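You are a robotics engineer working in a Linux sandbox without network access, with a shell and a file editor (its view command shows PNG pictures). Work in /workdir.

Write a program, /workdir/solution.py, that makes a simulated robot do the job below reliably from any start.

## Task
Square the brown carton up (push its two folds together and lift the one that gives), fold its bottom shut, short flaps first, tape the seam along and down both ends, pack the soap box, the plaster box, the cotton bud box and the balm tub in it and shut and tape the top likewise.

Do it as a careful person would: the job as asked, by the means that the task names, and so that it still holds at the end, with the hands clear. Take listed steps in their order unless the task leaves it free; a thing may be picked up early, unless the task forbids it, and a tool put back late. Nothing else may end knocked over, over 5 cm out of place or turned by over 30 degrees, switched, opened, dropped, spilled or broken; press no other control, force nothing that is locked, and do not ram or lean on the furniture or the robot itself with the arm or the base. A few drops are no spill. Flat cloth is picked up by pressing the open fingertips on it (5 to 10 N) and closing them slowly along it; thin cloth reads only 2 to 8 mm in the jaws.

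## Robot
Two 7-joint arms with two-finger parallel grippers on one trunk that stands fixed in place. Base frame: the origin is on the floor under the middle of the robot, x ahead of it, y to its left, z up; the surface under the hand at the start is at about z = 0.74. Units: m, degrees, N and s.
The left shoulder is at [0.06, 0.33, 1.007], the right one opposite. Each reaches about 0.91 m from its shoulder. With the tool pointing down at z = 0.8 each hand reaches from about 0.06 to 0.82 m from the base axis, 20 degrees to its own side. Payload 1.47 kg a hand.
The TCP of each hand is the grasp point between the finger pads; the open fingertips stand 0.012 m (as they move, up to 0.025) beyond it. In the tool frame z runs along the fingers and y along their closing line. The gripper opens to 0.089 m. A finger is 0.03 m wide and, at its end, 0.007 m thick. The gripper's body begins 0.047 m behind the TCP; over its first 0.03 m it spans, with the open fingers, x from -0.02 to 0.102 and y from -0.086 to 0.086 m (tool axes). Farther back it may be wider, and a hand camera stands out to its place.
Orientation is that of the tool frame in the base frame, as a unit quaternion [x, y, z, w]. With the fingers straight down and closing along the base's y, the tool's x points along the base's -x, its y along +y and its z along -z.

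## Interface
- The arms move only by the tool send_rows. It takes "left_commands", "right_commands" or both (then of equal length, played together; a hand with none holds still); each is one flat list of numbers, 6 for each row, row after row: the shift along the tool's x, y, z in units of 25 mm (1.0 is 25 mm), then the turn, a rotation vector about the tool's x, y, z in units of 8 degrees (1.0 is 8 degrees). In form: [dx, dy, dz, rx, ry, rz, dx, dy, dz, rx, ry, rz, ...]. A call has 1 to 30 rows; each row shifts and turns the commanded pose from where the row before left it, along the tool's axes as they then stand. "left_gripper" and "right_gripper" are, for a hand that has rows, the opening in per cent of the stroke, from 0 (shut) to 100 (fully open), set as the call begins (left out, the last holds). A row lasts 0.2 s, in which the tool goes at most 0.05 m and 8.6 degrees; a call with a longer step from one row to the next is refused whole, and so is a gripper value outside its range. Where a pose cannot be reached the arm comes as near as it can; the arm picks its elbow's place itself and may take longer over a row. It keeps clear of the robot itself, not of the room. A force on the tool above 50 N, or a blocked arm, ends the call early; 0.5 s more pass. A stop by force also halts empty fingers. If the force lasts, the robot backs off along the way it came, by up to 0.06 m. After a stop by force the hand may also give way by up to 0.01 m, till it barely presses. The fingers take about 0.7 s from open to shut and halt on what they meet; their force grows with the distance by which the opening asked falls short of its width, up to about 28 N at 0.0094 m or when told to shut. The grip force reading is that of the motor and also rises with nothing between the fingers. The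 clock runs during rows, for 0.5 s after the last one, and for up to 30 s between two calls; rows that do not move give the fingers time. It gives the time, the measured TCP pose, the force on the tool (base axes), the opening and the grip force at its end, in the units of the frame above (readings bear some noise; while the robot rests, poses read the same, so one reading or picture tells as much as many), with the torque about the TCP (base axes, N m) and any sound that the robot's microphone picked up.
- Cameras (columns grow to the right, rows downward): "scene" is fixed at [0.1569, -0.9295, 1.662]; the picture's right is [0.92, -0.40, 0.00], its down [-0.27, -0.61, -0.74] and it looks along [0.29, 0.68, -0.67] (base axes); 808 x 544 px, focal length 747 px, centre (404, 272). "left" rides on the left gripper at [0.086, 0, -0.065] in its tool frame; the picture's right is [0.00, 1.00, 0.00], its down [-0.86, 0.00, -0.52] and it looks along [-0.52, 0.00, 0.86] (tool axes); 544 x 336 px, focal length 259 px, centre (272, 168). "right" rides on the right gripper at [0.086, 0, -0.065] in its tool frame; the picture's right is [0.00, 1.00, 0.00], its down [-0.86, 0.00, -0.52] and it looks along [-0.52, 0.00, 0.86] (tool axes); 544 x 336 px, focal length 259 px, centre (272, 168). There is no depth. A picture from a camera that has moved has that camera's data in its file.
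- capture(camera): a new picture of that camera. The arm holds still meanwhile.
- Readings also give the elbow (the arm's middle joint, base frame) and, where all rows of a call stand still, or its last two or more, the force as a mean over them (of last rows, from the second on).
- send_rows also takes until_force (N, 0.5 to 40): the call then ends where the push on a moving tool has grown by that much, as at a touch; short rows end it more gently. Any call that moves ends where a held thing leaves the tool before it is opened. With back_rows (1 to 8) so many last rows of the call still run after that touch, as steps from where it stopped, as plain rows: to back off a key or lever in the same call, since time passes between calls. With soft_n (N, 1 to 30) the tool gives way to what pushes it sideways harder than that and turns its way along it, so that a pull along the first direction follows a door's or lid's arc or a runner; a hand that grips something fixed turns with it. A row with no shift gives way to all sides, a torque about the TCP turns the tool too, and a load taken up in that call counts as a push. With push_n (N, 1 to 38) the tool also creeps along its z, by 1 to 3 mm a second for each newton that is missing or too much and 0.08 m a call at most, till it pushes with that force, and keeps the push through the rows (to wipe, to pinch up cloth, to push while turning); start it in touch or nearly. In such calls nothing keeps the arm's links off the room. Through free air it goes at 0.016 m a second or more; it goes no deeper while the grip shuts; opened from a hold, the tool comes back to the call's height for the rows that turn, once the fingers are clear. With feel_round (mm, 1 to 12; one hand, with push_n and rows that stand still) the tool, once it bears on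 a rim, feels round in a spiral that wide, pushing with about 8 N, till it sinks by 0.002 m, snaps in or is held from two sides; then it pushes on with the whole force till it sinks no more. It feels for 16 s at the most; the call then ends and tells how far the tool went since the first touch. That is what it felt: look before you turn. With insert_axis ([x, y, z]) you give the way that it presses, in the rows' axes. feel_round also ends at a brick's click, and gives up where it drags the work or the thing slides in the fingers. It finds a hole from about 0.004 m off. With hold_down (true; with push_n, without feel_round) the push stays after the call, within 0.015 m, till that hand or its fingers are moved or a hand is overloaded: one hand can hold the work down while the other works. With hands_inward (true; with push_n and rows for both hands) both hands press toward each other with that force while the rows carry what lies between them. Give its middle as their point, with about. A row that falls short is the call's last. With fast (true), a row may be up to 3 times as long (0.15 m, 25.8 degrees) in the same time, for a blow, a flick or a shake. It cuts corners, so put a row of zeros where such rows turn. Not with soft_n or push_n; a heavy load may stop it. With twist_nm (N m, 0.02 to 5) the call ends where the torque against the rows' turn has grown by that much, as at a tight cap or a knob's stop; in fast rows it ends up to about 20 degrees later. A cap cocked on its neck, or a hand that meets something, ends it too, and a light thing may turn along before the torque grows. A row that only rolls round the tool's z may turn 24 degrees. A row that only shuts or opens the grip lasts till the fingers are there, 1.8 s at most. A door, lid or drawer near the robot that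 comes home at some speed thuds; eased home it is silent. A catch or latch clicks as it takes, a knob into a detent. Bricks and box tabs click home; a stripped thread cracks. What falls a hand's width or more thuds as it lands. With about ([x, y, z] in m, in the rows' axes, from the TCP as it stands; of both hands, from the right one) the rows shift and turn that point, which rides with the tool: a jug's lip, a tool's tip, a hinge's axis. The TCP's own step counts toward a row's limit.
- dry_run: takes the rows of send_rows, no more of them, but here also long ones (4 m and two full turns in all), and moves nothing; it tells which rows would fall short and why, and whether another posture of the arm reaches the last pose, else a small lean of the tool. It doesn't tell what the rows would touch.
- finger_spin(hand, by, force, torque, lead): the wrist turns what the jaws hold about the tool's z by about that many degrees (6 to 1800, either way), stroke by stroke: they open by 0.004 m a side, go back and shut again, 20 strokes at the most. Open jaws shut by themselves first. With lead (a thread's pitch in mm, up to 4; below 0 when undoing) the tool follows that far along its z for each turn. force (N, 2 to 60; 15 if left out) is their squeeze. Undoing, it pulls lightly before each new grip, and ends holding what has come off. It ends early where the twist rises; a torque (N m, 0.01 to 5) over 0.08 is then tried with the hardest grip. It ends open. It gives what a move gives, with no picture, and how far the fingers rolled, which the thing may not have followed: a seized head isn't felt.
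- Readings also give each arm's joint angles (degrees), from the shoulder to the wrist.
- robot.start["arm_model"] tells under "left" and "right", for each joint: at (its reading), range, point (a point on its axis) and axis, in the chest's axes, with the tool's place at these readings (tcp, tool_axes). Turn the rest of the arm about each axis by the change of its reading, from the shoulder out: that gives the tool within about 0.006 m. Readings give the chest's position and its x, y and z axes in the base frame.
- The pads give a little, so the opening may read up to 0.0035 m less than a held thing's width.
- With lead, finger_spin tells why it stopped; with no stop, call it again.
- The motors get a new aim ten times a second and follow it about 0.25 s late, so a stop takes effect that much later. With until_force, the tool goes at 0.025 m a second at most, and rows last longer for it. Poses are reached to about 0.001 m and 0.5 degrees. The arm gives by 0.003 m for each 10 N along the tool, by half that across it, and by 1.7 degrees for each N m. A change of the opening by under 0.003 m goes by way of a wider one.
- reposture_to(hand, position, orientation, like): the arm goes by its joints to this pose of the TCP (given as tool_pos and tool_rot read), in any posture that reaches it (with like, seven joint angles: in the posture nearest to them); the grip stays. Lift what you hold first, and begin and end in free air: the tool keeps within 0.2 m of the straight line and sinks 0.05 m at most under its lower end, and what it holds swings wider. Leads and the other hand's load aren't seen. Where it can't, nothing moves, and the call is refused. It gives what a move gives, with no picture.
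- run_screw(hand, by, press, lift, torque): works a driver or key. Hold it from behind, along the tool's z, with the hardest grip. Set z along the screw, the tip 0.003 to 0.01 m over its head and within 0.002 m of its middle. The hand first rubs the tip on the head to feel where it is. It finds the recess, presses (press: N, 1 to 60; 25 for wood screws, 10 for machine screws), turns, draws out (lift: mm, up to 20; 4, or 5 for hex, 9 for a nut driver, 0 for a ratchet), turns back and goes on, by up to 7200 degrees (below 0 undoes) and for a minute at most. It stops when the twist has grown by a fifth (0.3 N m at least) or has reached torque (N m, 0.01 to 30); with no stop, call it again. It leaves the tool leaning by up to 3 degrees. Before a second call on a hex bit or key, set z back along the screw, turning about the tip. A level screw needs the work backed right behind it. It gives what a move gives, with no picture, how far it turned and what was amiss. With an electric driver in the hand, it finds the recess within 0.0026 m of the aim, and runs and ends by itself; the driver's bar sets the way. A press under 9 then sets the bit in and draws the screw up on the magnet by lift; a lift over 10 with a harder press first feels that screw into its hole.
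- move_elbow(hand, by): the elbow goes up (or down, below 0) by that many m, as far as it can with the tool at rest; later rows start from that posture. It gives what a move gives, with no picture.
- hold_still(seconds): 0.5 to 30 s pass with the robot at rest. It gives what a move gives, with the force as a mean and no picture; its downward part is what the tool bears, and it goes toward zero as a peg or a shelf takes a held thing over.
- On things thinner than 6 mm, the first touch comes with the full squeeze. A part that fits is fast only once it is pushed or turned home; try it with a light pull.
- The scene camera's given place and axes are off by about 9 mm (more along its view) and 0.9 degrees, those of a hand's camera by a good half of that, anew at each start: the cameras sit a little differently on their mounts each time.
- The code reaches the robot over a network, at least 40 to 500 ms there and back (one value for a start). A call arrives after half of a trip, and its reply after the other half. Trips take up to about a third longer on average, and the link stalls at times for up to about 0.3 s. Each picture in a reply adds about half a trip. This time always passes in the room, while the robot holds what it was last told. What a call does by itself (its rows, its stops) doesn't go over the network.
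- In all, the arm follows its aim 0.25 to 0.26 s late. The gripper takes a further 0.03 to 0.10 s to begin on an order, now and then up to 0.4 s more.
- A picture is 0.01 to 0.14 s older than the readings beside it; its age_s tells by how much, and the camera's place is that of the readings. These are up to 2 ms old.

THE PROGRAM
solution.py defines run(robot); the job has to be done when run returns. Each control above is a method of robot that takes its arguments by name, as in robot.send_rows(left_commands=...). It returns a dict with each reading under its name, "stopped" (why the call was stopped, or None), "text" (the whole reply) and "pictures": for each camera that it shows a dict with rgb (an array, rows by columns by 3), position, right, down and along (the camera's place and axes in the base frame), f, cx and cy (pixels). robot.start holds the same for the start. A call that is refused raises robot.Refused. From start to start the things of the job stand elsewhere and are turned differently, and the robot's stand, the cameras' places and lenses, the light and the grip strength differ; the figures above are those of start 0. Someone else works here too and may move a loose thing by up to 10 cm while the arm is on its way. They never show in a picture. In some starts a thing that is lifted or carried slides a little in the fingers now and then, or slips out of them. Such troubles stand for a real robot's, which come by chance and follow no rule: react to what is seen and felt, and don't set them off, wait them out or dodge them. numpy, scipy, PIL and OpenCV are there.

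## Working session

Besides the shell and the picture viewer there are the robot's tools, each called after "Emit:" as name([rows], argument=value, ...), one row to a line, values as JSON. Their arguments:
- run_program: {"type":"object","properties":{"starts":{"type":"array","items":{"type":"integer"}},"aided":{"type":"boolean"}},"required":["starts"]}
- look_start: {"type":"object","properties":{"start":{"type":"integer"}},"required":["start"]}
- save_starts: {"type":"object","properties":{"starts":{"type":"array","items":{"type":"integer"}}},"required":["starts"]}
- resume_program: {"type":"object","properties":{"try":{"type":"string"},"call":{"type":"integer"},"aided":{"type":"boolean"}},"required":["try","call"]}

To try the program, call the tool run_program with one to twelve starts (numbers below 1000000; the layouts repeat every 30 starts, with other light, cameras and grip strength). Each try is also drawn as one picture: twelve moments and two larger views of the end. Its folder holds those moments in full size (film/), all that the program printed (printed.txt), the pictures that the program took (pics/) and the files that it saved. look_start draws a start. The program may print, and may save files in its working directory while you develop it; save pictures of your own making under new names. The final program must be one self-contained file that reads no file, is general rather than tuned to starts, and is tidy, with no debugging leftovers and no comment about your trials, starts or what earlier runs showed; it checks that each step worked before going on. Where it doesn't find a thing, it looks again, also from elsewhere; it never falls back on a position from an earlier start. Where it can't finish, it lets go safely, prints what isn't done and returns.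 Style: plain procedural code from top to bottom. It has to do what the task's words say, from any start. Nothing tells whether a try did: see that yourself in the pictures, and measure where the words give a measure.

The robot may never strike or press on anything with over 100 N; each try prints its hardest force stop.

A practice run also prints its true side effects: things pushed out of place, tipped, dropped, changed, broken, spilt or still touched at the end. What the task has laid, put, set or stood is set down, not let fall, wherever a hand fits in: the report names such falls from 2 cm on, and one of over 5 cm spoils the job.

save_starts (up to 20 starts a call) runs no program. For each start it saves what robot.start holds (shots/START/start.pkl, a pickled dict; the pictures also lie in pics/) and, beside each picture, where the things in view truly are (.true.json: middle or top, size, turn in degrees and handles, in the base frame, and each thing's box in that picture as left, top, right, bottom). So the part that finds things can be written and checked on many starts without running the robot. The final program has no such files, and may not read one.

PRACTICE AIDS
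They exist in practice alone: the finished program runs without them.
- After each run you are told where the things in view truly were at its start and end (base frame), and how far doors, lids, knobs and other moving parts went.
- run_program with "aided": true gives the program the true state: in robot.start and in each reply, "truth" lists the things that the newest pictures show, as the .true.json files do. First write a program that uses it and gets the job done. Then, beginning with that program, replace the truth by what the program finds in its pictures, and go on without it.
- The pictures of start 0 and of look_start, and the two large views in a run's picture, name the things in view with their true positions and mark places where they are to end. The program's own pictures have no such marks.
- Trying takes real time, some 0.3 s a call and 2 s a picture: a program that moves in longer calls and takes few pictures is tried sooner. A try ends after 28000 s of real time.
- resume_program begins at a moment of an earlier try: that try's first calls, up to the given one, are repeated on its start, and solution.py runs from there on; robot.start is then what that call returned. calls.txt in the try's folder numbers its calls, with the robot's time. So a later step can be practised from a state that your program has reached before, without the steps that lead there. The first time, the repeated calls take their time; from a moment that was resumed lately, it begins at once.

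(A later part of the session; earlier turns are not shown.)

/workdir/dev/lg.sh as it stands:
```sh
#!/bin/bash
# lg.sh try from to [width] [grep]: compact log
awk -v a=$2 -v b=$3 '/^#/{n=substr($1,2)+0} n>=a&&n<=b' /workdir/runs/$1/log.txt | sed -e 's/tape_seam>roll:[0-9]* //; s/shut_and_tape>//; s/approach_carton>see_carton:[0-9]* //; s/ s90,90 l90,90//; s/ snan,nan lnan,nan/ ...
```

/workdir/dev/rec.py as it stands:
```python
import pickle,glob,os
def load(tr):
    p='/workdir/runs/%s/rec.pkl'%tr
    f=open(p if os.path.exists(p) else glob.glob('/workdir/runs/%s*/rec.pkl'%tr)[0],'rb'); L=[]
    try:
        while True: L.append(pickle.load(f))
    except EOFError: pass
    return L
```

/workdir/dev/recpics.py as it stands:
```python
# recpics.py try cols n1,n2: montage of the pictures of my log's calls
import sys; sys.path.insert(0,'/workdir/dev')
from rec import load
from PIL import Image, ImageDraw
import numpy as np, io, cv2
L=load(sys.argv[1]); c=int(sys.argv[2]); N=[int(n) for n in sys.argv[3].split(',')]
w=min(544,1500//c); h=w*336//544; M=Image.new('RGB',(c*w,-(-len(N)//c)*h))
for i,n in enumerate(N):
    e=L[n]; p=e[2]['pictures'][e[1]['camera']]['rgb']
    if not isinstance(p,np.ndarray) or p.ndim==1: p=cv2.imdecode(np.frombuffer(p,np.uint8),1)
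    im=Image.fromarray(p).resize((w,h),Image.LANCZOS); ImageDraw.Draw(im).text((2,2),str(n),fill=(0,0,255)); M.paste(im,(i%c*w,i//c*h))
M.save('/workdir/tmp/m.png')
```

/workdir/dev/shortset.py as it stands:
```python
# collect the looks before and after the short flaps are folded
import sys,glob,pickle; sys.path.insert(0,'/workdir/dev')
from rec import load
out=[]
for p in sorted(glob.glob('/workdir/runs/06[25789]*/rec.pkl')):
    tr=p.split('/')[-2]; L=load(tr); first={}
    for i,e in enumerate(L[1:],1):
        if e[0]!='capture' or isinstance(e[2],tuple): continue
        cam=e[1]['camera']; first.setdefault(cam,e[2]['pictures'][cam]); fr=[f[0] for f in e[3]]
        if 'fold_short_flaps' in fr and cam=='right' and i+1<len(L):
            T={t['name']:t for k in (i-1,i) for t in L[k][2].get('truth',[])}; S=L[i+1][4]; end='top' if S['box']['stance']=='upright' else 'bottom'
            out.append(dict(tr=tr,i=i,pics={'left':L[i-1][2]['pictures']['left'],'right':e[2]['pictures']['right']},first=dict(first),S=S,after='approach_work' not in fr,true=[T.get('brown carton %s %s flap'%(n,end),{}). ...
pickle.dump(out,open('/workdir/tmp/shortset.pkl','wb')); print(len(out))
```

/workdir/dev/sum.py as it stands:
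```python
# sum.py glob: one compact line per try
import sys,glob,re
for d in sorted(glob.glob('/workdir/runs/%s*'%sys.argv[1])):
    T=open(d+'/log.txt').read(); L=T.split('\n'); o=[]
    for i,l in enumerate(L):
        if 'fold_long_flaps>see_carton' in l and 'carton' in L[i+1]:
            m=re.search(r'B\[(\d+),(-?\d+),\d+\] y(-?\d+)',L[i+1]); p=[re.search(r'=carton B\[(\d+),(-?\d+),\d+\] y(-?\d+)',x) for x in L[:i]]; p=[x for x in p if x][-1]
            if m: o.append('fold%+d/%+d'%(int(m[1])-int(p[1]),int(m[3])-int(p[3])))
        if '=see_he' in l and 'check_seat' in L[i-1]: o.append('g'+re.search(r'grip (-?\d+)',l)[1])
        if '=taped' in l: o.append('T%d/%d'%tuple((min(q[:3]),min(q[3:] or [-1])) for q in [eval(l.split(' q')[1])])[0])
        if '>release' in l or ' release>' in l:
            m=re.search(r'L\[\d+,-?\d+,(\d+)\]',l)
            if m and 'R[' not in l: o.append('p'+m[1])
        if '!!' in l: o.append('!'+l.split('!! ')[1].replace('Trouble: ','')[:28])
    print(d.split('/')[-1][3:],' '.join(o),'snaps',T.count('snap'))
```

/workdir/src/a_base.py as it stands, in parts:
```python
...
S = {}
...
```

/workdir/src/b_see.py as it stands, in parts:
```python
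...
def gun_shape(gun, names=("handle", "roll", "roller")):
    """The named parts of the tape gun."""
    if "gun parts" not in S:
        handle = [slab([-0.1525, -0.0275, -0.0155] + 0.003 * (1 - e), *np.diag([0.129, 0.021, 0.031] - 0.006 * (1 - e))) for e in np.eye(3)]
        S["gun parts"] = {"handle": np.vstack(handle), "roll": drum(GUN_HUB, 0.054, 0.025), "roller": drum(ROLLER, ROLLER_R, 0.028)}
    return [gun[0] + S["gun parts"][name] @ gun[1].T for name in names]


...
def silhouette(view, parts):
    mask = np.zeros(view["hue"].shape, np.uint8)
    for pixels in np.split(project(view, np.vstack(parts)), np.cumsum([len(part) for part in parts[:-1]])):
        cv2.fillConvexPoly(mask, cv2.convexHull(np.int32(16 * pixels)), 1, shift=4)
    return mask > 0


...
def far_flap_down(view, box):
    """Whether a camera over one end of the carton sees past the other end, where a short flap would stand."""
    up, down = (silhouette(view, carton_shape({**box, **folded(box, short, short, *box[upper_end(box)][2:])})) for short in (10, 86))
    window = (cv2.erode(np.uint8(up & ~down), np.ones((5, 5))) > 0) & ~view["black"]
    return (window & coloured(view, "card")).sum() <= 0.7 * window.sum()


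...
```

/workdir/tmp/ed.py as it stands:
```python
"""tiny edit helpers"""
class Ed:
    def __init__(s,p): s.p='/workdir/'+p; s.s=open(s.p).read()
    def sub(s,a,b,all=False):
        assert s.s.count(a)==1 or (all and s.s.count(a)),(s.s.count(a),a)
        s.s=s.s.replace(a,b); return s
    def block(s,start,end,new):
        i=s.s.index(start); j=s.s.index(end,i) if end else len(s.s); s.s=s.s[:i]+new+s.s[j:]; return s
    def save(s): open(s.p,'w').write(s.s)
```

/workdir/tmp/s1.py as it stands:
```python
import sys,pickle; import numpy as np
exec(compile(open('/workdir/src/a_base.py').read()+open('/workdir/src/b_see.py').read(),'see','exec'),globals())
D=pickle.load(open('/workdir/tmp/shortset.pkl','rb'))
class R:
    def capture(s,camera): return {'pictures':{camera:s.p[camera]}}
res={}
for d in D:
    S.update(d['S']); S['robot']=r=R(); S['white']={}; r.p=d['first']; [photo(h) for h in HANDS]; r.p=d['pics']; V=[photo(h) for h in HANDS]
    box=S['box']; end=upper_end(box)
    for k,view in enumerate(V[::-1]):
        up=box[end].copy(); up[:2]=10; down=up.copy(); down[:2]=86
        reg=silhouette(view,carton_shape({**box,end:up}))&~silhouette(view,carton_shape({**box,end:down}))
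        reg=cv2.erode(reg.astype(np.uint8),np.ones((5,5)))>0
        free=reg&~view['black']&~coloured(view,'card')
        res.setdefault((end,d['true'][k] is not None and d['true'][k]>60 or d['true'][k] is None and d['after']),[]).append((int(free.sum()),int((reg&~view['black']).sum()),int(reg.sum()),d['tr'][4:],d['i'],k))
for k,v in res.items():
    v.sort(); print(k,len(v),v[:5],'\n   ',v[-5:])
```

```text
truly, parts that move: brown carton back bottom flap turns from 90 (shut) to 0 (open) degrees: 0 at the start, 0 to 90.3 on the way, 90 at the end; brown carton back wall turns from 90 (shut) to 0 (open) degrees: 178 at the start, 45 to 178 on the way, 90.2 at the end; brown carton front bottom flap turns from 90 (shut) to 0 (open) degrees: 0 at the start, 0 to 90.3 on the way, 90 at the end; brown carton left bottom flap turns from 90 (shut) to 0 (open) degrees: 0 at the start, 0 to 142.8 on the way, 89.7 at the end; brown carton back top flap turns from 90 (shut) to 0 (open) degrees: 0 at the start, -3.4 to 90.3 on the way, 90.3 at the end; brown carton left wall turns from 90 (shut) to 0 (open) degrees: 2 at the start, 2 to 135 on the way, 89.8 at the end; brown carton front top flap turns from 90 (shut) to 0 (open) degrees: 0 at the start, -2.9 to 90.3 on the way, 90.3 at the end; brown carton left top flap turns from 90 (shut) to 0 (open) degrees: 0 at the start, 0 to 136.6 on the way, 90 at the end
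#116 Trouble: the tape gun does not hang in the fingers as it should
calls 570

start 203: the program ran to its end; ended at 1210 s after 592 calls; force stops 0; side effects: none; picture: runs/071_start203/film.png
truly, at the start (base frame, m): brown carton middle [0.568, -0.004, 0.742], turned -89.0 degrees; soap box middle [0.751, 0.345, 0.761], turned 99.0 degrees; brown carton inside top [0.523, -0.005, 0.818], turned -89.0 degrees; plaster box middle [0.737, 0.434, 0.759], turned 99.0 degrees; cotton bud box middle [0.631, 0.325, 0.763], turned 99.0 degrees; balm tub middle [0.616, 0.414, 0.762], turned 99.0 degrees; brown carton back wall middle [0.57, -0.154, 0.751], turned to 178.0 degrees (shut 90.0, open 0.0); brown carton left wall middle [0.567, 0.031, 0.748], turned to 2.0 degrees (shut 90.0, open 0.0); brown carton back bottom flap middle [0.481, -0.156, 0.751], turned to 0.0 degrees (shut 90.0, open 0.0); brown carton front bottom flap middle [0.479, -0.006, 0.742], turned to 0.0 degrees (shut 90.0, open 0.0); brown carton left bottom flap middle [0.483, 0.03, 0.748], turned to 0.0 degrees (shut 90.0, open 0.0); brown carton right wall middle [0.571, -0.19, 0.744], turned to 2.0 degrees (shut 90.0, open 0.0); brown carton back top flap middle [0.659, -0.153, 0.751], turned to 0.0 degrees (shut 90.0, open 0.0); brown carton front top flap middle [0.657, -0.003, 0.742], turned to 0.0 degrees (shut 90.0, open 0.0); brown carton left top flap middle [0.652, 0.032, 0.748], turned to 0.0 degrees (shut 90.0, open 0.0); brown carton right bottom flap middle [0.486, -0.191, 0.744], turned to -0.0 degrees (shut 90.0, open 0.0)
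truly, at the end (base frame, m): brown carton middle [0.564, -0.097, 0.792], turned -96.0 degrees; brown carton right top flap middle [0.48, -0.163, 0.839], turned to 90.0 degrees (shut 90.0, open 0.0); brown carton left top flap middle [0.495, -0.016, 0.839], turned to 90.0 degrees (shut 90.0, open 0.0); brown carton right wall middle [0.476, -0.201, 0.792], turned to 89.7 degrees (shut 90.0, open 0.0); brown carton left wall middle [0.498, 0.022, 0.792], turned to 89.7 degrees (shut 90.0, open 0.0); brown carton back top flap middle [0.449, -0.086, 0.843], turned to 90.3 degrees (shut 90.0, open 0.0); brown carton front top flap middle [0.526, -0.093, 0.843], turned to 90.3 degrees (shut 90.0, open 0.0); red tape gun middle [0.574, -0.424, 0.769], turned 6.0 degrees; brown carton back wall middle [0.411, -0.082, 0.792], turned to 90.3 degrees (shut 90.0, open 0.0); goods board middle [0.683, 0.379, 0.744], turned 99.0 degrees
truly, parts that move: brown carton back wall turns from 90 (shut) to 0 (open) degrees: 178 at the start, 45 to 178 on the way, 90.3 at the end; brown carton left wall turns from 90 (shut) to 0 (open) degrees: 2 at the start, 2 to 135 on the way, 89.7 at the end; brown carton back bottom flap turns from 90 (shut) to 0 (open) degrees: 0 at the start, 0 to 90.3 on the way, 90 at the end; brown carton front bottom flap turns from 90 (shut) to 0 (open) degrees: 0 at the start, 0 to 90.3 on the way, 90 at the end; brown carton left bottom flap turns from 90 (shut) to 0 (open) degrees: 0 at the start, 0 to 141.7 on the way, 89.7 at the end; brown carton right wall turns from 90 (shut) to 0 (open) degrees: 2 at the start, 2 to 135 on the way, 89.7 at the end; brown carton back top flap turns from 90 (shut) to 0 (open) degrees: 0 at the start, -3.4 to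 90.3 on the way, 90.3 at the end; brown carton front top flap turns from 90 (shut) to 0 (open) degrees: 0 at the start, -1.5 to 90.3 on the way, 90.3 at the end
#436 Trouble: a thing slipped out of the right hand
calls 592

start 204: the program ran to its end; ended at 977 s after 506 calls; force stops 0; side effects: none; picture: runs/071_start204/film.png
truly, at the start (base frame, m): brown carton middle [0.471, -0.055, 0.742], turned -90.0 degrees; soap box middle [0.682, 0.253, 0.761], turned 89.0 degrees; brown carton inside top [0.426, -0.055, 0.818], turned -90.0 degrees; plaster box middle [0.684, 0.342, 0.759], turned 89.0 degrees; cotton bud box middle [0.56, 0.255, 0.763], turned 89.0 degrees; balm tub middle [0.562, 0.345, 0.762], turned 89.0 degrees; brown carton left wall middle [0.471, -0.02, 0.748], turned to 2.0 degrees (shut 90.0, open 0.0); brown carton front top flap middle [0.56, -0.055, 0.742], turned to 0.0 degrees (shut 90.0, open 0.0); brown carton left top flap middle [0.556, -0.02, 0.748], turned to 0.0 degrees (shut 90.0, open 0.0); brown carton back wall middle [0.471, -0.205, 0.751], turned to 178.0 degrees (shut 90.0, open 0.0); brown carton back top flap middle [0.56, -0.205, 0.751], turned to 0.0 degrees (shut 90.0, open 0.0); brown carton front bottom flap middle [0.382, -0.055, 0.742], turned to 0.0 degrees (shut 90.0, open 0.0); brown carton left bottom flap middle [0.386, -0.02, 0.748], turned to 0.0 degrees (shut 90.0, open 0.0); brown carton right wall middle [0.471, -0.24, 0.744], turned to 2.0 degrees (shut 90.0, open 0.0); brown carton back bottom flap middle [0.382, -0.205, 0.751], turned to 0.0 degrees (shut 90.0, open 0.0); brown carton right bottom flap middle [0.386, -0.24, 0.744], turned to -0.0 degrees (shut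 90.0, open 0.0)
truly, at the end (base frame, m): brown carton middle [0.49, -0.087, 0.792], turned -91.0 degrees; brown carton right top flap middle [0.412, -0.16, 0.839], turned to 90.0 degrees (shut 90.0, open 0.0); brown carton left top flap middle [0.415, -0.013, 0.839], turned to 90.0 degrees (shut 90.0, open 0.0); brown carton left wall middle [0.415, 0.025, 0.792], turned to 89.7 degrees (shut 90.0, open 0.0); brown carton right wall middle [0.411, -0.198, 0.792], turned to 89.7 degrees (shut 90.0, open 0.0); brown carton back top flap middle [0.375, -0.086, 0.843], turned to 90.3 degrees (shut 90.0, open 0.0); brown carton front top flap middle [0.452, -0.087, 0.843], turned to 90.3 degrees (shut 90.0, open 0.0); red tape gun middle [0.489, -0.446, 0.769], turned 3.0 degrees; brown carton back wall middle [0.337, -0.085, 0.792], turned to 90.3 degrees (shut 90.0, open 0.0); goods board middle [0.621, 0.299, 0.744], turned 89.0 degrees
truly, parts that move: brown carton left wall turns from 90 (shut) to 0 (open) degrees: 2 at the start, 2 to 135 on the way, 89.7 at the end; brown carton front top flap turns from 90 (shut) to 0 (open) degrees: 0 at the start, -2.9 to 90.3 on the way, 90.3 at the end; brown carton left top flap turns from 90 (shut) to 0 (open) degrees: 0 at the start, 0 to 138 on the way, 90 at the end; brown carton back wall turns from 90 (shut) to 0 (open) degrees: 178 at the start, 45 to 178 on the way, 90.3 at the end; brown carton back top flap turns from 90 (shut) to 0 (open) degrees: 0 at the start, -3.4 to 90.3 on the way, 90.3 at the end; brown carton front bottom flap turns from 90 (shut) to 0 (open) degrees: 0 at the start, 0 to 90.3 on the way, 90 at the end; brown carton left bottom flap turns from 90 (shut) to 0 (open) degrees: 0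 at the start, 0 to 141 on the way, 89.7 at the end; brown carton right wall turns from 90 (shut) to 0 (open) degrees: 2 at the start, 2 to 135 on the way, 89.7 at the end
calls 506
```

```bash
cd /workdir; python dev/sum.py 071 | cut -c1-200; bash dev/lg.sh 071_start199 403 413 170; python dev/recpics.py 071_start199 2 411,412
```

```text
_start192 fold+7/-3 g-103 g-101 T34/10 T16/9 p785 p785 p787 p784 fold+1/+1 g-103 g-101 T17/8 T8/10 snaps 4
_start193 fold+9/-4 g-100 g-96 T31/9 T18/11 p788 p785 p787 p786 fold-5/+0 g-99 g-94 T8/12 T12/10 snaps 5
_start194 fold+8/-4 g-101 g-98 T37/8 T15/9 p791 p785 p786 p784 fold-2/+1 g-101 g-100 T16/10 T10/10 snaps 5
_start195 fold+6/-4 g-95 g-92 T36/9 T11/12 p786 p785 p786 p798 fold+0/+0 g-95 g-96 T14/8 T8/8 snaps 4
_start196 fold+4/-3 g-95 g-93 T33/8 T14/8 p785 p786 p786 p784 fold+0/+0 g-96 g-94 T12/9 T9/8 snaps 5
_start197 fold+10/-6 g-95 !a thing slipped out of the r fold+4/+0 g-96 g-96 T32/8 T22/9 p788 p786 p785 p784 fold-2/+1 g-97 g-98 T17/9 T13/8 snaps 5
_start198 fold+4/-4 g-100 g-96 T36/8 T13/10 p785 p786 p787 p784 fold-3/+0 g-100 g-98 T16/9 T8/11 snaps 4
_start199 fold+7/-5 g-97 g-93 T34/16 T18/9 p786 p786 p786 !the fingers did not get the  p783 !a short flap does not stay d fold+0/+0 g-98 g-98 T14/10 T13/9 snaps 5
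_start201 fold+8/-6 g-100 g-97 T45/7 T20/11 p785 p787 p787 p783 fold+0/+0 g-101 g-101 !the tape gun does not hang i fold+0/+0 g-101 g-100 T26/8 T10/8 snaps 5
_start202 fold+6/-5 g-96 g-96 !the tape gun does not hang i fold+5/+0 g-96 g-94 T30/14 T24/12 p786 p787 p785 p785 fold-1/+0 g-97 g-94 T18/9 T15/10 snaps 4
_start203 fold+2/-4 g-99 g-99 T28/13 T21/8 p785 p785 p786 p784 fold+0/+0 !a thing slipped out of the r fold+0/+1 g-98 g-99 T14/7 T15/9 snaps 5
_start204 fold+6/-5 g-94 g-92 T33/8 T14/11 p785 p786 p786 p784 fold-1/+1 g-98 g-97 T14/9 T9/11 snaps 5
#403 PIC right =carton B[404,-83,792] y-0 W88 up f0,0,-1,-2 q241
#404 fold_short_flaps>touch:319 t760 L[405,75,914] F[0,0,-1] w0 R[402,-242,914] F[0,-1,-1] w0
#405 fold_short_flaps:852 t761 L[405,50,915] F[-1,1,-1] w0 R[403,-216,914] F[0,-1,0] w0 B[404,-85,792] y-1 W88 up s0,2 l-1,-2
#406 fold_short_flaps:853 t767 L[404,-19,828] F[0,-2,2] w0 R[404,-148,827] F[1,3,2] w0 B[405,-85,792] y-0 W88 up s137,136 l-1,-2
#407 fold_short_flaps>wait:267 t797 L[404,-18,827] F[0,-2,1] w0 B[405,-85,792] y-0 W88 up s138,137 l-1,-1
#408 fold_short_flaps:855 t801 L[405,3,888] F[0,1,0] w0 R[404,-169,888] F[0,0,0] w0 B[405,-85,792] y-1 W88 up s84,83 l-1,-1
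#409 fold_short_flaps:856 t802 L[404,12,969] F[0,0,0] w0 R[404,-178,969] F[0,0,1] w0
#410 fold_short_flaps>approach_carton:670 t804 L[405,81,983] F[-1,0,1] w0 R[403,-248,983] F[0,0,0] w0
#411 PIC left B[405,-84,792] y-1 W88 up s84,83 l-1,-1
#412 PIC right =carton B[404,-83,792] y-0 W88 up f86,86,-1,-2 q210 !! Trouble: a short flap does not stay down
#413 let_go:1307 t807 R[402,-257,1017] F[0,0,1] w0
```

View /workdir/tmp/m.png

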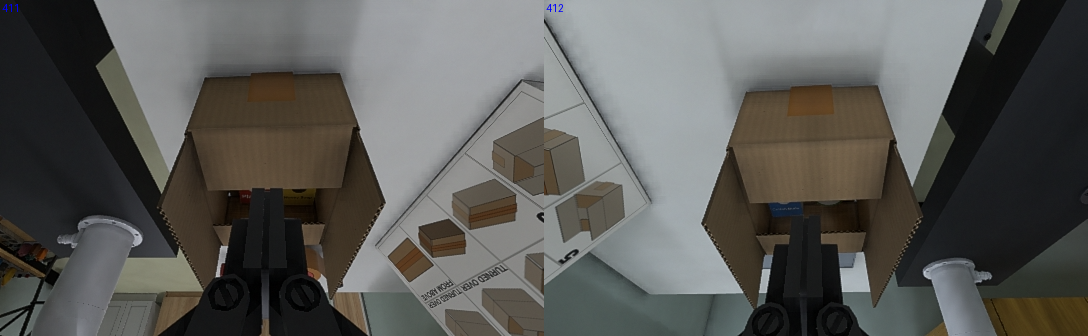

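```bash
cd /workdir; python - <<'E'
import sys; sys.path.insert(0,'/workdir/tmp')
from ed import Ed
Ed('src/b_see.py').sub('''    window = (cv2.erode(np.uint8(up & ~down), np.ones((5, 5))) > 0) & ~view["black"]
''','''    gun = silhouette(view, gun_shape(S["home"]))
    window = (cv2.erode(np.uint8(up & ~down & ~gun), np.ones((5, 5))) > 0) & ~view["black"]
''').save()
E
sed -i "s#runs/06\[25789\]\*#runs/0[67][125789]*#" dev/shortset.py; python dev/shortset.py
sed -i 's/reg=silhouette(view,carton_shape({\*\*box,end:up}))&/reg=~silhouette(view,gun_shape(S["home"]))\&silhouette(view,carton_shape({**box,end:up}))\&/; s/append((int(free.sum()),/append((round(float(free.sum()\/max(1,(reg\&~view["black"]).sum())),2),/' tmp/s1.py; python tmp/s1.py;  python dev/packs.py 071_start195 071_start194; grep -n "put_in\|release" runs/071_start195/log.txt | tail -16 | cut -c1-190
```

```text
180
('bottom', False) 90 [(0.0, 873, 4231, 'start185', 72, 0), (0.0, 902, 4258, 'start136', 70, 0), (0.0, 903, 4244, 'start162', 71, 0), (0.0, 908, 4552, 'start183', 73, 0), (0.0, 921, 4349, 'start182', 71, 1)] 
    [(0.13, 556, 4170, 'start162', 71, 1), (0.13, 710, 4029, 'start200', 72, 0), (0.16, 463, 3941, 'start197', 68, 0), (0.17, 430, 3968, 'start181', 67, 0), (0.18, 449, 3904, 'start193', 73, 1)]
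('bottom', True) 90 [(0.62, 961, 4361, 'start167', 81, 1), (0.67, 959, 4459, 'start170', 81, 1), (0.7, 1193, 4322, 'start186', 80, 1), (0.73, 971, 4214, 'start156', 81, 1), (0.79, 897, 4189, 'start191', 82, 1)] 
    [(1.0, 1064, 4376, 'start193', 82, 0), (1.0, 1094, 4031, 'start192', 81, 0), (1.0, 1098, 3916, 'start186', 80, 0), (1.0, 1104, 4133, 'start199', 81, 0), (1.0, 1286, 4020, 'start176', 78, 0)]
('top', False) 84 [(0.0, 469, 3120, 'start181', 378, 1), (0.0, 602, 2800, 'start140', 365, 1), (0.0, 663, 3545, 'start185', 382, 1), (0.0, 666, 3656, 'start189', 381, 1), (0.0, 694, 3519, 'start197', 463, 1)] 
    [(0.14, 390, 3019, 'start193', 384, 1), (0.15, 393, 3699, 'start162', 384, 1), (0.22, 126, 2489, 'start204', 383, 1), (0.23, 203, 1603, 'start176', 379, 1), (0.4, 35, 1572, 'start199', 403, 1)]
('top', True) 96 [(0.78, 1001, 3723, 'start167', 391, 1), (0.82, 796, 3950, 'start132', 367, 1), (0.87, 908, 3147, 'start156', 402, 1), (0.88, 373, 3100, 'start160', 371, 1), (0.88, 764, 3042, 'start149', 399, 1)] 
    [(1.0, 1121, 4174, 'start199', 412, 0), (1.0, 1128, 4184, 'start199', 437, 0), (1.0, 1136, 4053, 'start192', 389, 0), (1.0, 1182, 4042, 'start176', 388, 0), (1.0, 1280, 3947, 'start186', 409, 0)]
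195 so h-9/17 r786 u56 v20 y2 t0 | so h-9/17 r786 u56 v46 y-3 t0 | pl h-7/17 r785 u60 v-23 y0 t0 | co h-10/16 r786 u57 v20 y-2 t0 | co h-10/16 r786 u58 v47 y3 t0 | ba h+0/30 r797 u53 v-26 y0 t0
194 so h-4/16 r791 u54 v21 y2 t0 | so h-4/16 r791 u52 v48 y-1 t0 | pl h-7/18 r785 u60 v-22 y1 t0 | co h-7/14 r785 u53 v22 y0 t0 | co h-7/14 r785 u53 v48 y2 t0 | ba h+3/14 r784 u41 v-22 y0 t0
443:#347 put_in>take_good:1199 t812 L[544,166,818] F[0,1,-1] w74
444:#348 put_in>take_good:1199 t815 L[545,166,777] F[-0,0,-1] w74
446:#350 put_in>take_good:1216 t819 L[545,166,857] F[0,0,-1] w52 bal[546,166,829] y-90 t1
447:#351 pack>put_in:1235 t821 L[506,165,980] F[-0,-0,-1] w52 B[409,-84,792] y-2 W88 up s0,-0 l-1,-1 bal[507,165,951] y-90 t1
448:#352 pack>put_in:1237 t823 L[405,117,1000] F[-0,0,-1] w51 bal[405,117,970] y-129 t1
458:#360 pack>put_in:1249 t841 L[392,-34,831] F[-0,0,-1] w51 bal[384,-31,802] y-176 t16
459:#361 pack>put_in:1250 t844 L[391,-34,798] F[0,0,0] w51 B[408,-83,793] y-1 W88 up s0,-0 l-1,-2 bal[383,-31,769] y-176 t16 STOP row 1 (left hand): the force on the tool changed by as much
460:#362 pack>put_in:1249 t846 L[393,-29,831] F[0,-0,-0] w51 bal[385,-26,802] y-176 t17
461:#363 pack>put_in:1250 t848 L[393,-28,798] F[-1,0,3] w51 B[408,-83,792] y-1 W88 up s0,-0 l-1,-2 bal[385,-25,769] y-176 t17
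462:#364 pack>put_in:1251 t849 L[393,-28,798] F[-1,-0,2] w51 STOP row 2 (left hand): the force on the tool changed by as much
463:#365 release>grip:263 t851 L[393,-28,798] F[-1,0,-1] w63 B[408,-83,793] y-1 W88 up s0,-0 l-1,-3 bal[383,-25,764] y-171 t0
464:#366 pack>put_in:1253 t853 L[393,-29,831] F[2,-0,-1] w64 B[408,-84,793] y-2 W88 up s0,-0 l-1,-2 pla[381,-140,760] y-2 t0 bud[456,-25,764] y180 t0
465:#367 pack>put_in:1254 t856 L[412,-36,830] F[-1,0,0] w0 B[408,-84,792] y-2 W88 up s0,-0 l-1,-2
466:#368 put_in>leave_carton:1263 t857 L[411,-35,854] F[0,0,0] w0
467:#369 put_in>leave_carton:1264 t860 L[414,-34,985] F[0,0,-0] w0 B[407,-84,792] y-2 W88 up s0,-0 l-1,-2
655:#498 release>grip:263 t1185 R[463,-489,791] F[0,1,-0] w56
```

```bash
cd /workdir && bash dev/final.sh && wc -l solution.py && sed -n 1,60p solution.py
```

```text
unused: []
reach_in {'fingers'}
1595 lines, longest 156 over 140: 8
1594 solution.py
"""Square a flat carton, shut and tape its bottom, pack four goods in it, shut and tape its top.

Lengths are in metres and angles in degrees. A pose is (position, 3 x 3 axes) of a TCP. A carton's
own level axes are u (along its length, to the left) and v (across it, away from the robot).
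"""
import re
from contextlib import suppress
from functools import partial
from itertools import product

import cv2
import numpy as np
from scipy.spatial.transform import Rotation

X, Y, Z = np.eye(3)
HANDS = ("left", "right")
SIDES = {"left": 1, "right": -1}
TABLE = 0.74

# The gripper, in tool axes.
STROKE = 0.089
TIP = 0.0243
WRIST = 0.27
CAMERA_AT = np.array([0.086, 0.0, -0.065])
CAMERA_AXES = np.array([[0, -0.8565, -0.5163], [1, 0, 0], [0, -0.5163, 0.8565]])
# Wrist joint angles that pick an arm's posture.
CAMERA_FAR, CAMERA_OUT, CAMERA_UP, FROM_NEAR = (0, 70, 0), (20, 60, 90), (75, 55, -145), (-70, 20, 90)

# The carton: half its outer length, width and shut height, and the height of its middle by stance.
HALF_L, HALF_W, HALF_H, FLAP = 0.113, 0.0785, 0.0525, 0.075
STANCES = {"lying": 0, "bottom up": 90, "upright": -90}
MIDDLE = {"lying": 0.0785, "bottom up": 0.126, "upright": 0.0525}

# The tape gun, in its own axes: x from handle to nose, z up as it lies.
ROLLER, ROLLER_R = np.array([0.142, -0.0505, 0.0]), 0.012
GUN_HUB = np.array([0.0368, 0.0095, 0.0])
GUN_NOSE = np.array([0.152, -0.019, -0.029])
GUN_GRIP = np.array([-0.095, -0.017, -0.006])
GUN_HALF = 0.029
GUN_WEIGHT, GUN_MASS_AT = 4.0, np.array([0.035, 0.0, 0.0])

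# The goods: width, length and height.
GOODS = {"soap box": (0.052, 0.082, 0.030), "plaster box": (0.050, 0.075, 0.026),
         "cotton bud box": (0.050, 0.085, 0.034), "balm tub": (0.052, 0.052, 0.033)}
TRAY_TOP, CARTON_FLOOR = TABLE + 0.006, TABLE + 0.007
# A box is gripped off its middle, so that it reaches farther toward the carton's end wall than the hand can.
OFF_MIDDLE = 0.007

# Colours as a hue, its tolerance and the least saturation, in the plane of log(red / green) and log(blue / green).
COLOURS = {"card": (-47, 23, 0.16), "tape": (-52, 20, 0.3), "red": (0, 24, 0.3), "soap box": (-81, 11, 0.34),
           "plaster box": (0, 20, 0.3), "cotton bud box": (135, 28, 0.26), "balm tub": (-150, 28, 0.2)}

S = {}


class Trouble(Exception):
    """A step did not go as it should."""


# ---------------------------------------------------------------- geometry
```

Emit:
run_program(starts=[205,206,207,208,209,210,211,212,213,214,215,216])

```text
start 205: the program ran to its end; ended at 1002 s after 501 calls; force stops 0; side effects: none; picture: runs/072_start205/film.png
truly, at the start (base frame, m): brown carton middle [0.471, -0.055, 0.742], turned -90.0 degrees; soap box middle [0.494, 0.253, 0.761], turned 89.0 degrees; brown carton inside top [0.426, -0.055, 0.818], turned -90.0 degrees; plaster box middle [0.495, 0.343, 0.759], turned 89.0 degrees; cotton bud box middle [0.372, 0.255, 0.763], turned 89.0 degrees; balm tub middle [0.373, 0.345, 0.762], turned 89.0 degrees; brown carton back wall middle [0.471, -0.205, 0.751], turned to 178.0 degrees (shut 90.0, open 0.0); brown carton back bottom flap middle [0.382, -0.205, 0.751], turned to 0.0 degrees (shut 90.0, open 0.0); brown carton left wall middle [0.471, -0.02, 0.748], turned to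 2.0 degrees (shut 90.0, open 0.0); brown carton front bottom flap middle [0.382, -0.055, 0.742], turned to 0.0 degrees (shut 90.0, open 0.0); brown carton left bottom flap middle [0.386, -0.02, 0.748], turned to 0.0 degrees (shut 90.0, open 0.0); brown carton right wall middle [0.471, -0.24, 0.744], turned to 2.0 degrees (shut 90.0, open 0.0); brown carton back top flap middle [0.56, -0.205, 0.751], turned to 0.0 degrees (shut 90.0, open 0.0); brown carton right bottom flap middle [0.386, -0.24, 0.744], turned to -0.0 degrees (shut 90.0, open 0.0); brown carton front top flap middle [0.56, -0.055, 0.742], turned to 0.0 degrees (shut 90.0, open 0.0); brown carton left top flap middle [0.556, -0.02, 0.748], turned to 0.0 degrees (shut 90.0, open 0.0)
truly, at the end (base frame, m): brown carton middle [0.493, -0.085, 0.792], turned -89.0 degrees; brown carton right top flap middle [0.417, -0.16, 0.839], turned to 90.0 degrees (shut 90.0, open 0.0); brown carton left top flap middle [0.415, -0.012, 0.839], turned to 90.0 degrees (shut 90.0, open 0.0); brown carton right wall middle [0.417, -0.198, 0.792], turned to 89.8 degrees (shut 90.0, open 0.0); brown carton left wall middle [0.414, 0.026, 0.792], turned to 89.8 degrees (shut 90.0, open 0.0); brown carton back top flap middle [0.377, -0.087, 0.843], turned to 90.3 degrees (shut 90.0, open 0.0); brown carton front top flap middle [0.455, -0.085, 0.843], turned to 90.3 degrees (shut 90.0, open 0.0); goods board middle [0.433, 0.299, 0.744], turned 89.0 degrees; red tape gun middle [0.491, -0.478, 0.769], turned 12.0 degrees; brown carton back wall middle [0.339, -0.087, 0.792], turned to 90.2 degrees (shut 90.0, open 0.0)
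truly, parts that move: brown carton back wall turns from 90 (shut) to 0 (open) degrees: 178 at the start, 45 to 178 on the way, 90.2 at the end; brown carton back bottom flap turns from 90 (shut) to 0 (open) degrees: 0 at the start, -0.3 to 90.3 on the way, 90 at the end; brown carton left wall turns from 90 (shut) to 0 (open) degrees: 2 at the start, 2 to 135 on the way, 89.8 at the end; brown carton front bottom flap turns from 90 (shut) to 0 (open) degrees: 0 at the start, -0.3 to 90.3 on the way, 90 at the end; brown carton left bottom flap turns from 90 (shut) to 0 (open) degrees: 0 at the start, 0 to 140.4 on the way, 89.7 at the end; brown carton right wall turns from 90 (shut) to 0 (open) degrees: 2 at the start, 2 to 135 on the way, 89.8 at the end; brown carton back top flap turns from 90 (shut) to 0 (open) degrees: 0 at the start, -3.2 to 90.3 on the way, 90.3 at the end; brown carton right bottom flap turns from 90 (shut) to 0 (open) degrees: -0 at the start, -0 to 143 on the way, 89.7 at the end

start 206: the program ran to its end; ended at 1149 s after 500 calls; force stops 0; side effects: none; picture: runs/072_start206/film.png
truly, at the start (base frame, m): brown carton middle [0.371, -0.055, 0.742], turned -90.0 degrees; soap box middle [0.322, 0.386, 0.761], turned -98.0 degrees; brown carton inside top [0.326, -0.055, 0.818], turned -90.0 degrees; plaster box middle [0.309, 0.297, 0.759], turned -98.0 degrees; cotton bud box middle [0.442, 0.368, 0.763], turned -98.0 degrees; balm tub middle [0.429, 0.279, 0.762], turned -98.0 degrees; goods board middle [0.377, 0.333, 0.744], turned -98.0 degrees; brown carton left top flap middle [0.456, -0.02, 0.748], turned to 0.0 degrees (shut 90.0, open 0.0); brown carton front top flap middle [0.46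, -0.055, 0.742], turned to 0.0 degrees (shut 90.0, open 0.0); brown carton left wall middle [0.371, -0.02, 0.748], turned to 2.0 degrees (shut 90.0, open 0.0); brown carton left bottom flap middle [0.286, -0.02, 0.748], turned to 0.0 degrees (shut 90.0, open 0.0); leaflet middle [0.72, -0.122, 0.873], turned -89.0 degrees; brown carton back top flap middle [0.46, -0.205, 0.751], turned to 0.0 degrees (shut 90.0, open 0.0); brown carton front bottom flap middle [0.282, -0.055, 0.742], turned to 0.0 degrees (shut 90.0, open 0.0); brown carton back wall middle [0.371, -0.205, 0.751], turned to 178.0 degrees (shut 90.0, open 0.0); brown carton back bottom flap middle [0.282, -0.205, 0.751], turned to 0.0 degrees (shut 90.0, open 0.0)
truly, at the end (base frame, m): brown carton middle [0.483, -0.091, 0.792], turned -93.0 degrees; brown carton right top flap middle [0.403, -0.162, 0.839], turned to 90.0 degrees (shut 90.0, open 0.0); brown carton left top flap middle [0.41, -0.014, 0.839], turned to 90.0 degrees (shut 90.0, open 0.0); brown carton right wall middle [0.401, -0.2, 0.792], turned to 89.5 degrees (shut 90.0, open 0.0); brown carton left wall middle [0.411, 0.024, 0.792], turned to 89.5 degrees (shut 90.0, open 0.0); red tape gun middle [0.424, -0.466, 0.769], turned 1.0 degrees; brown carton back top flap middle [0.368, -0.087, 0.843], turned to 90.3 degrees (shut 90.0, open 0.0); brown carton front top flap middle [0.445, -0.089, 0.843], turned to 90.3 degrees (shut 90.0, open 0.0); brown carton back wall middle [0.33, -0.085, 0.792], turned to 90.5 degrees (shut 90.0, open 0.0); goods board middle [0.377, 0.333, 0.744], turned -98.0 degrees; leaflet middle [0.72, -0.122, 0.873], turned -89.0 degrees
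truly, parts that move: brown carton left top flap turns from 90 (shut) to 0 (open) degrees: 0 at the start, 0 to 135.8 on the way, 90 at the end; brown carton front top flap turns from 90 (shut) to 0 (open) degrees: 0 at the start, -2.6 to 90.3 on the way, 90.3 at the end; brown carton left wall turns from 90 (shut) to 0 (open) degrees: 2 at the start, 2 to 135 on the way, 89.5 at the end; brown carton left bottom flap turns from 90 (shut) to 0 (open) degrees: 0 at the start, 0 to 141.9 on the way, 89.7 at the end; brown carton back top flap turns from 90 (shut) to 0 (open) degrees: 0 at the start, -3.2 to 90.3 on the way, 90.3 at the end; brown carton front bottom flap turns from 90 (shut) to 0 (open) degrees: 0 at the start, 0 to 90.3 on the way, 90 at the end; brown carton back wall turns from 90 (shut) to 0 (open) degrees: 178 at the start, 45 to 178 on the way, 90.5 at the end; brown carton back bottom flap turns from 90 (shut) to 0 (open) degrees: 0 at the start, 0 to 90.3 on the way, 90 at the end

start 207: the program ran to its end; ended at 1614 s after 906 calls; force stops 0; side effects: none; picture: runs/072_start207/film.png
truly, at the start (base frame, m): brown carton middle [0.421, -0.005, 0.742], turned -90.0 degrees; soap box middle [0.482, 0.336, 0.761], turned 69.0 degrees; brown carton inside top [0.376, -0.005, 0.818], turned -90.0 degrees; plaster box middle [0.514, 0.42, 0.759], turned 69.0 degrees; cotton bud box middle [0.368, 0.38, 0.763], turned 69.0 degrees; balm tub middle [0.4, 0.464, 0.762], turned 69.0 degrees; brown carton left wall middle [0.421, 0.03, 0.748], turned to 2.0 degrees (shut 90.0, open 0.0); brown carton left top flap middle [0.506, 0.03, 0.748], turned to 0.0 degrees (shut 90.0, open 0.0); brown carton front top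 flap middle [0.51, -0.005, 0.742], turned to 0.0 degrees (shut 90.0, open 0.0); goods board middle [0.44, 0.4, 0.744], turned 69.0 degrees; brown carton left bottom flap middle [0.336, 0.03, 0.748], turned to 0.0 degrees (shut 90.0, open 0.0); brown carton back wall middle [0.421, -0.155, 0.751], turned to 178.0 degrees (shut 90.0, open 0.0); brown carton front bottom flap middle [0.332, -0.005, 0.742], turned to 0.0 degrees (shut 90.0, open 0.0); brown carton back top flap middle [0.51, -0.155, 0.751], turned to 0.0 degrees (shut 90.0, open 0.0); brown carton back bottom flap middle [0.332, -0.155, 0.751], turned to 0.0 degrees (shut 90.0, open 0.0); leaflet middle [0.801, -0.108, 0.873], turned -93.0 degrees
truly, at the end (base frame, m): brown carton middle [0.485, -0.083, 0.792], turned -90.0 degrees; soap box middle [0.457, -0.141, 0.762], turned -180.0 degrees; brown carton inside top [0.408, -0.084, 0.748], turned -90.0 degrees; plaster box middle [0.383, -0.144, 0.76], turned -179.0 degrees; cotton bud box middle [0.397, 0.083, 0.757], turned 2.0 degrees; balm tub middle [0.4, 0.464, 0.762], turned 69.0 degrees; brown carton right top flap middle [0.409, -0.199, 0.877], turned to 0.0 degrees (shut 90.0, open 0.0); brown carton back top flap middle [0.33, -0.09, 0.881], turned to -1.5 degrees (shut 90.0, open 0.0); brown carton right wall middle [0.408, -0.199, 0.792], turned to 87.5 degrees (shut 90.0, open 0.0); brown carton front top flap middle [0.485, -0.083, 0.881], turned to -0.7 degrees (shut 90.0, open 0.0); brown carton left top flap middle [0.407, 0.025, 0.877], turned to 0.3 degrees (shut 90.0, open 0.0); goods board middle [0.44, 0.4, 0.744], turned 69.0 degrees; brown carton back wall middle [0.331, -0.09, 0.792], turned to 92.5 degrees (shut 90.0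, open 0.0); red tape gun middle [0.479, -0.39, 0.769], turned 0.0 degrees; brown carton right bottom flap middle [0.407, -0.161, 0.746], turned to 89.9 degrees (shut 90.0, open 0.0); brown carton left wall middle [0.407, 0.025, 0.792], turned to 87.5 degrees (shut 90.0, open 0.0)
truly, parts that move: brown carton left wall turns from 90 (shut) to 0 (open) degrees: 2 at the start, 2 to 135 on the way, 87.5 at the end; brown carton left top flap turns from 90 (shut) to 0 (open) degrees: 0 at the start, 0 to 0.3 on the way, 0.3 at the end; brown carton front top flap turns from 90 (shut) to 0 (open) degrees: 0 at the start, -1.8 to 0.9 on the way, -0.7 at the end; brown carton left bottom flap turns from 90 (shut) to 0 (open) degrees: 0 at the start, 0 to 141.7 on the way, 89.9 at the end; brown carton back wall turns from 90 (shut) to 0 (open) degrees: 178 at the start, 45 to 178 on the way, 92.5 at the end; brown carton front bottom flap turns from 90 (shut) to 0 (open) degrees: 0 at the start, 0 to 90.3 on the way, 90.2 at the end; brown carton back top flap turns from 90 (shut) to 0 (open) degrees: 0 at the start, -2.9 to 3.8 on the way, -1.5 at the end; brown carton back bottom flap turns from 90 (shut) to 0 (open) degrees: 0 at the start, 0 to 90.3 on the way, 90.1 at the end
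Trouble: a thing slipped out of the left hand
Trouble: the fingers did not get the stray thing
Trouble: a thing slipped out of the left hand
Trouble: the fingers find no room beside the cotton bud box
Trouble: the fingers find no room beside the cotton bud box
Trouble: the fingers find no room beside the cotton bud box
Trouble: the fingers find no room beside the cotton bud box
Trouble: the fingers find no room beside the cotton bud box
Trouble: the fingers find no room beside the cotton bud box
Trouble: the fingers find no room beside the cotton bud box
Trouble: the fingers find no room beside the cotton bud box
Trouble: the fingers find no room beside the cotton bud box
Not done: pack the cotton bud box, pack the balm tub, fold the top's short flaps, shut and tape the top

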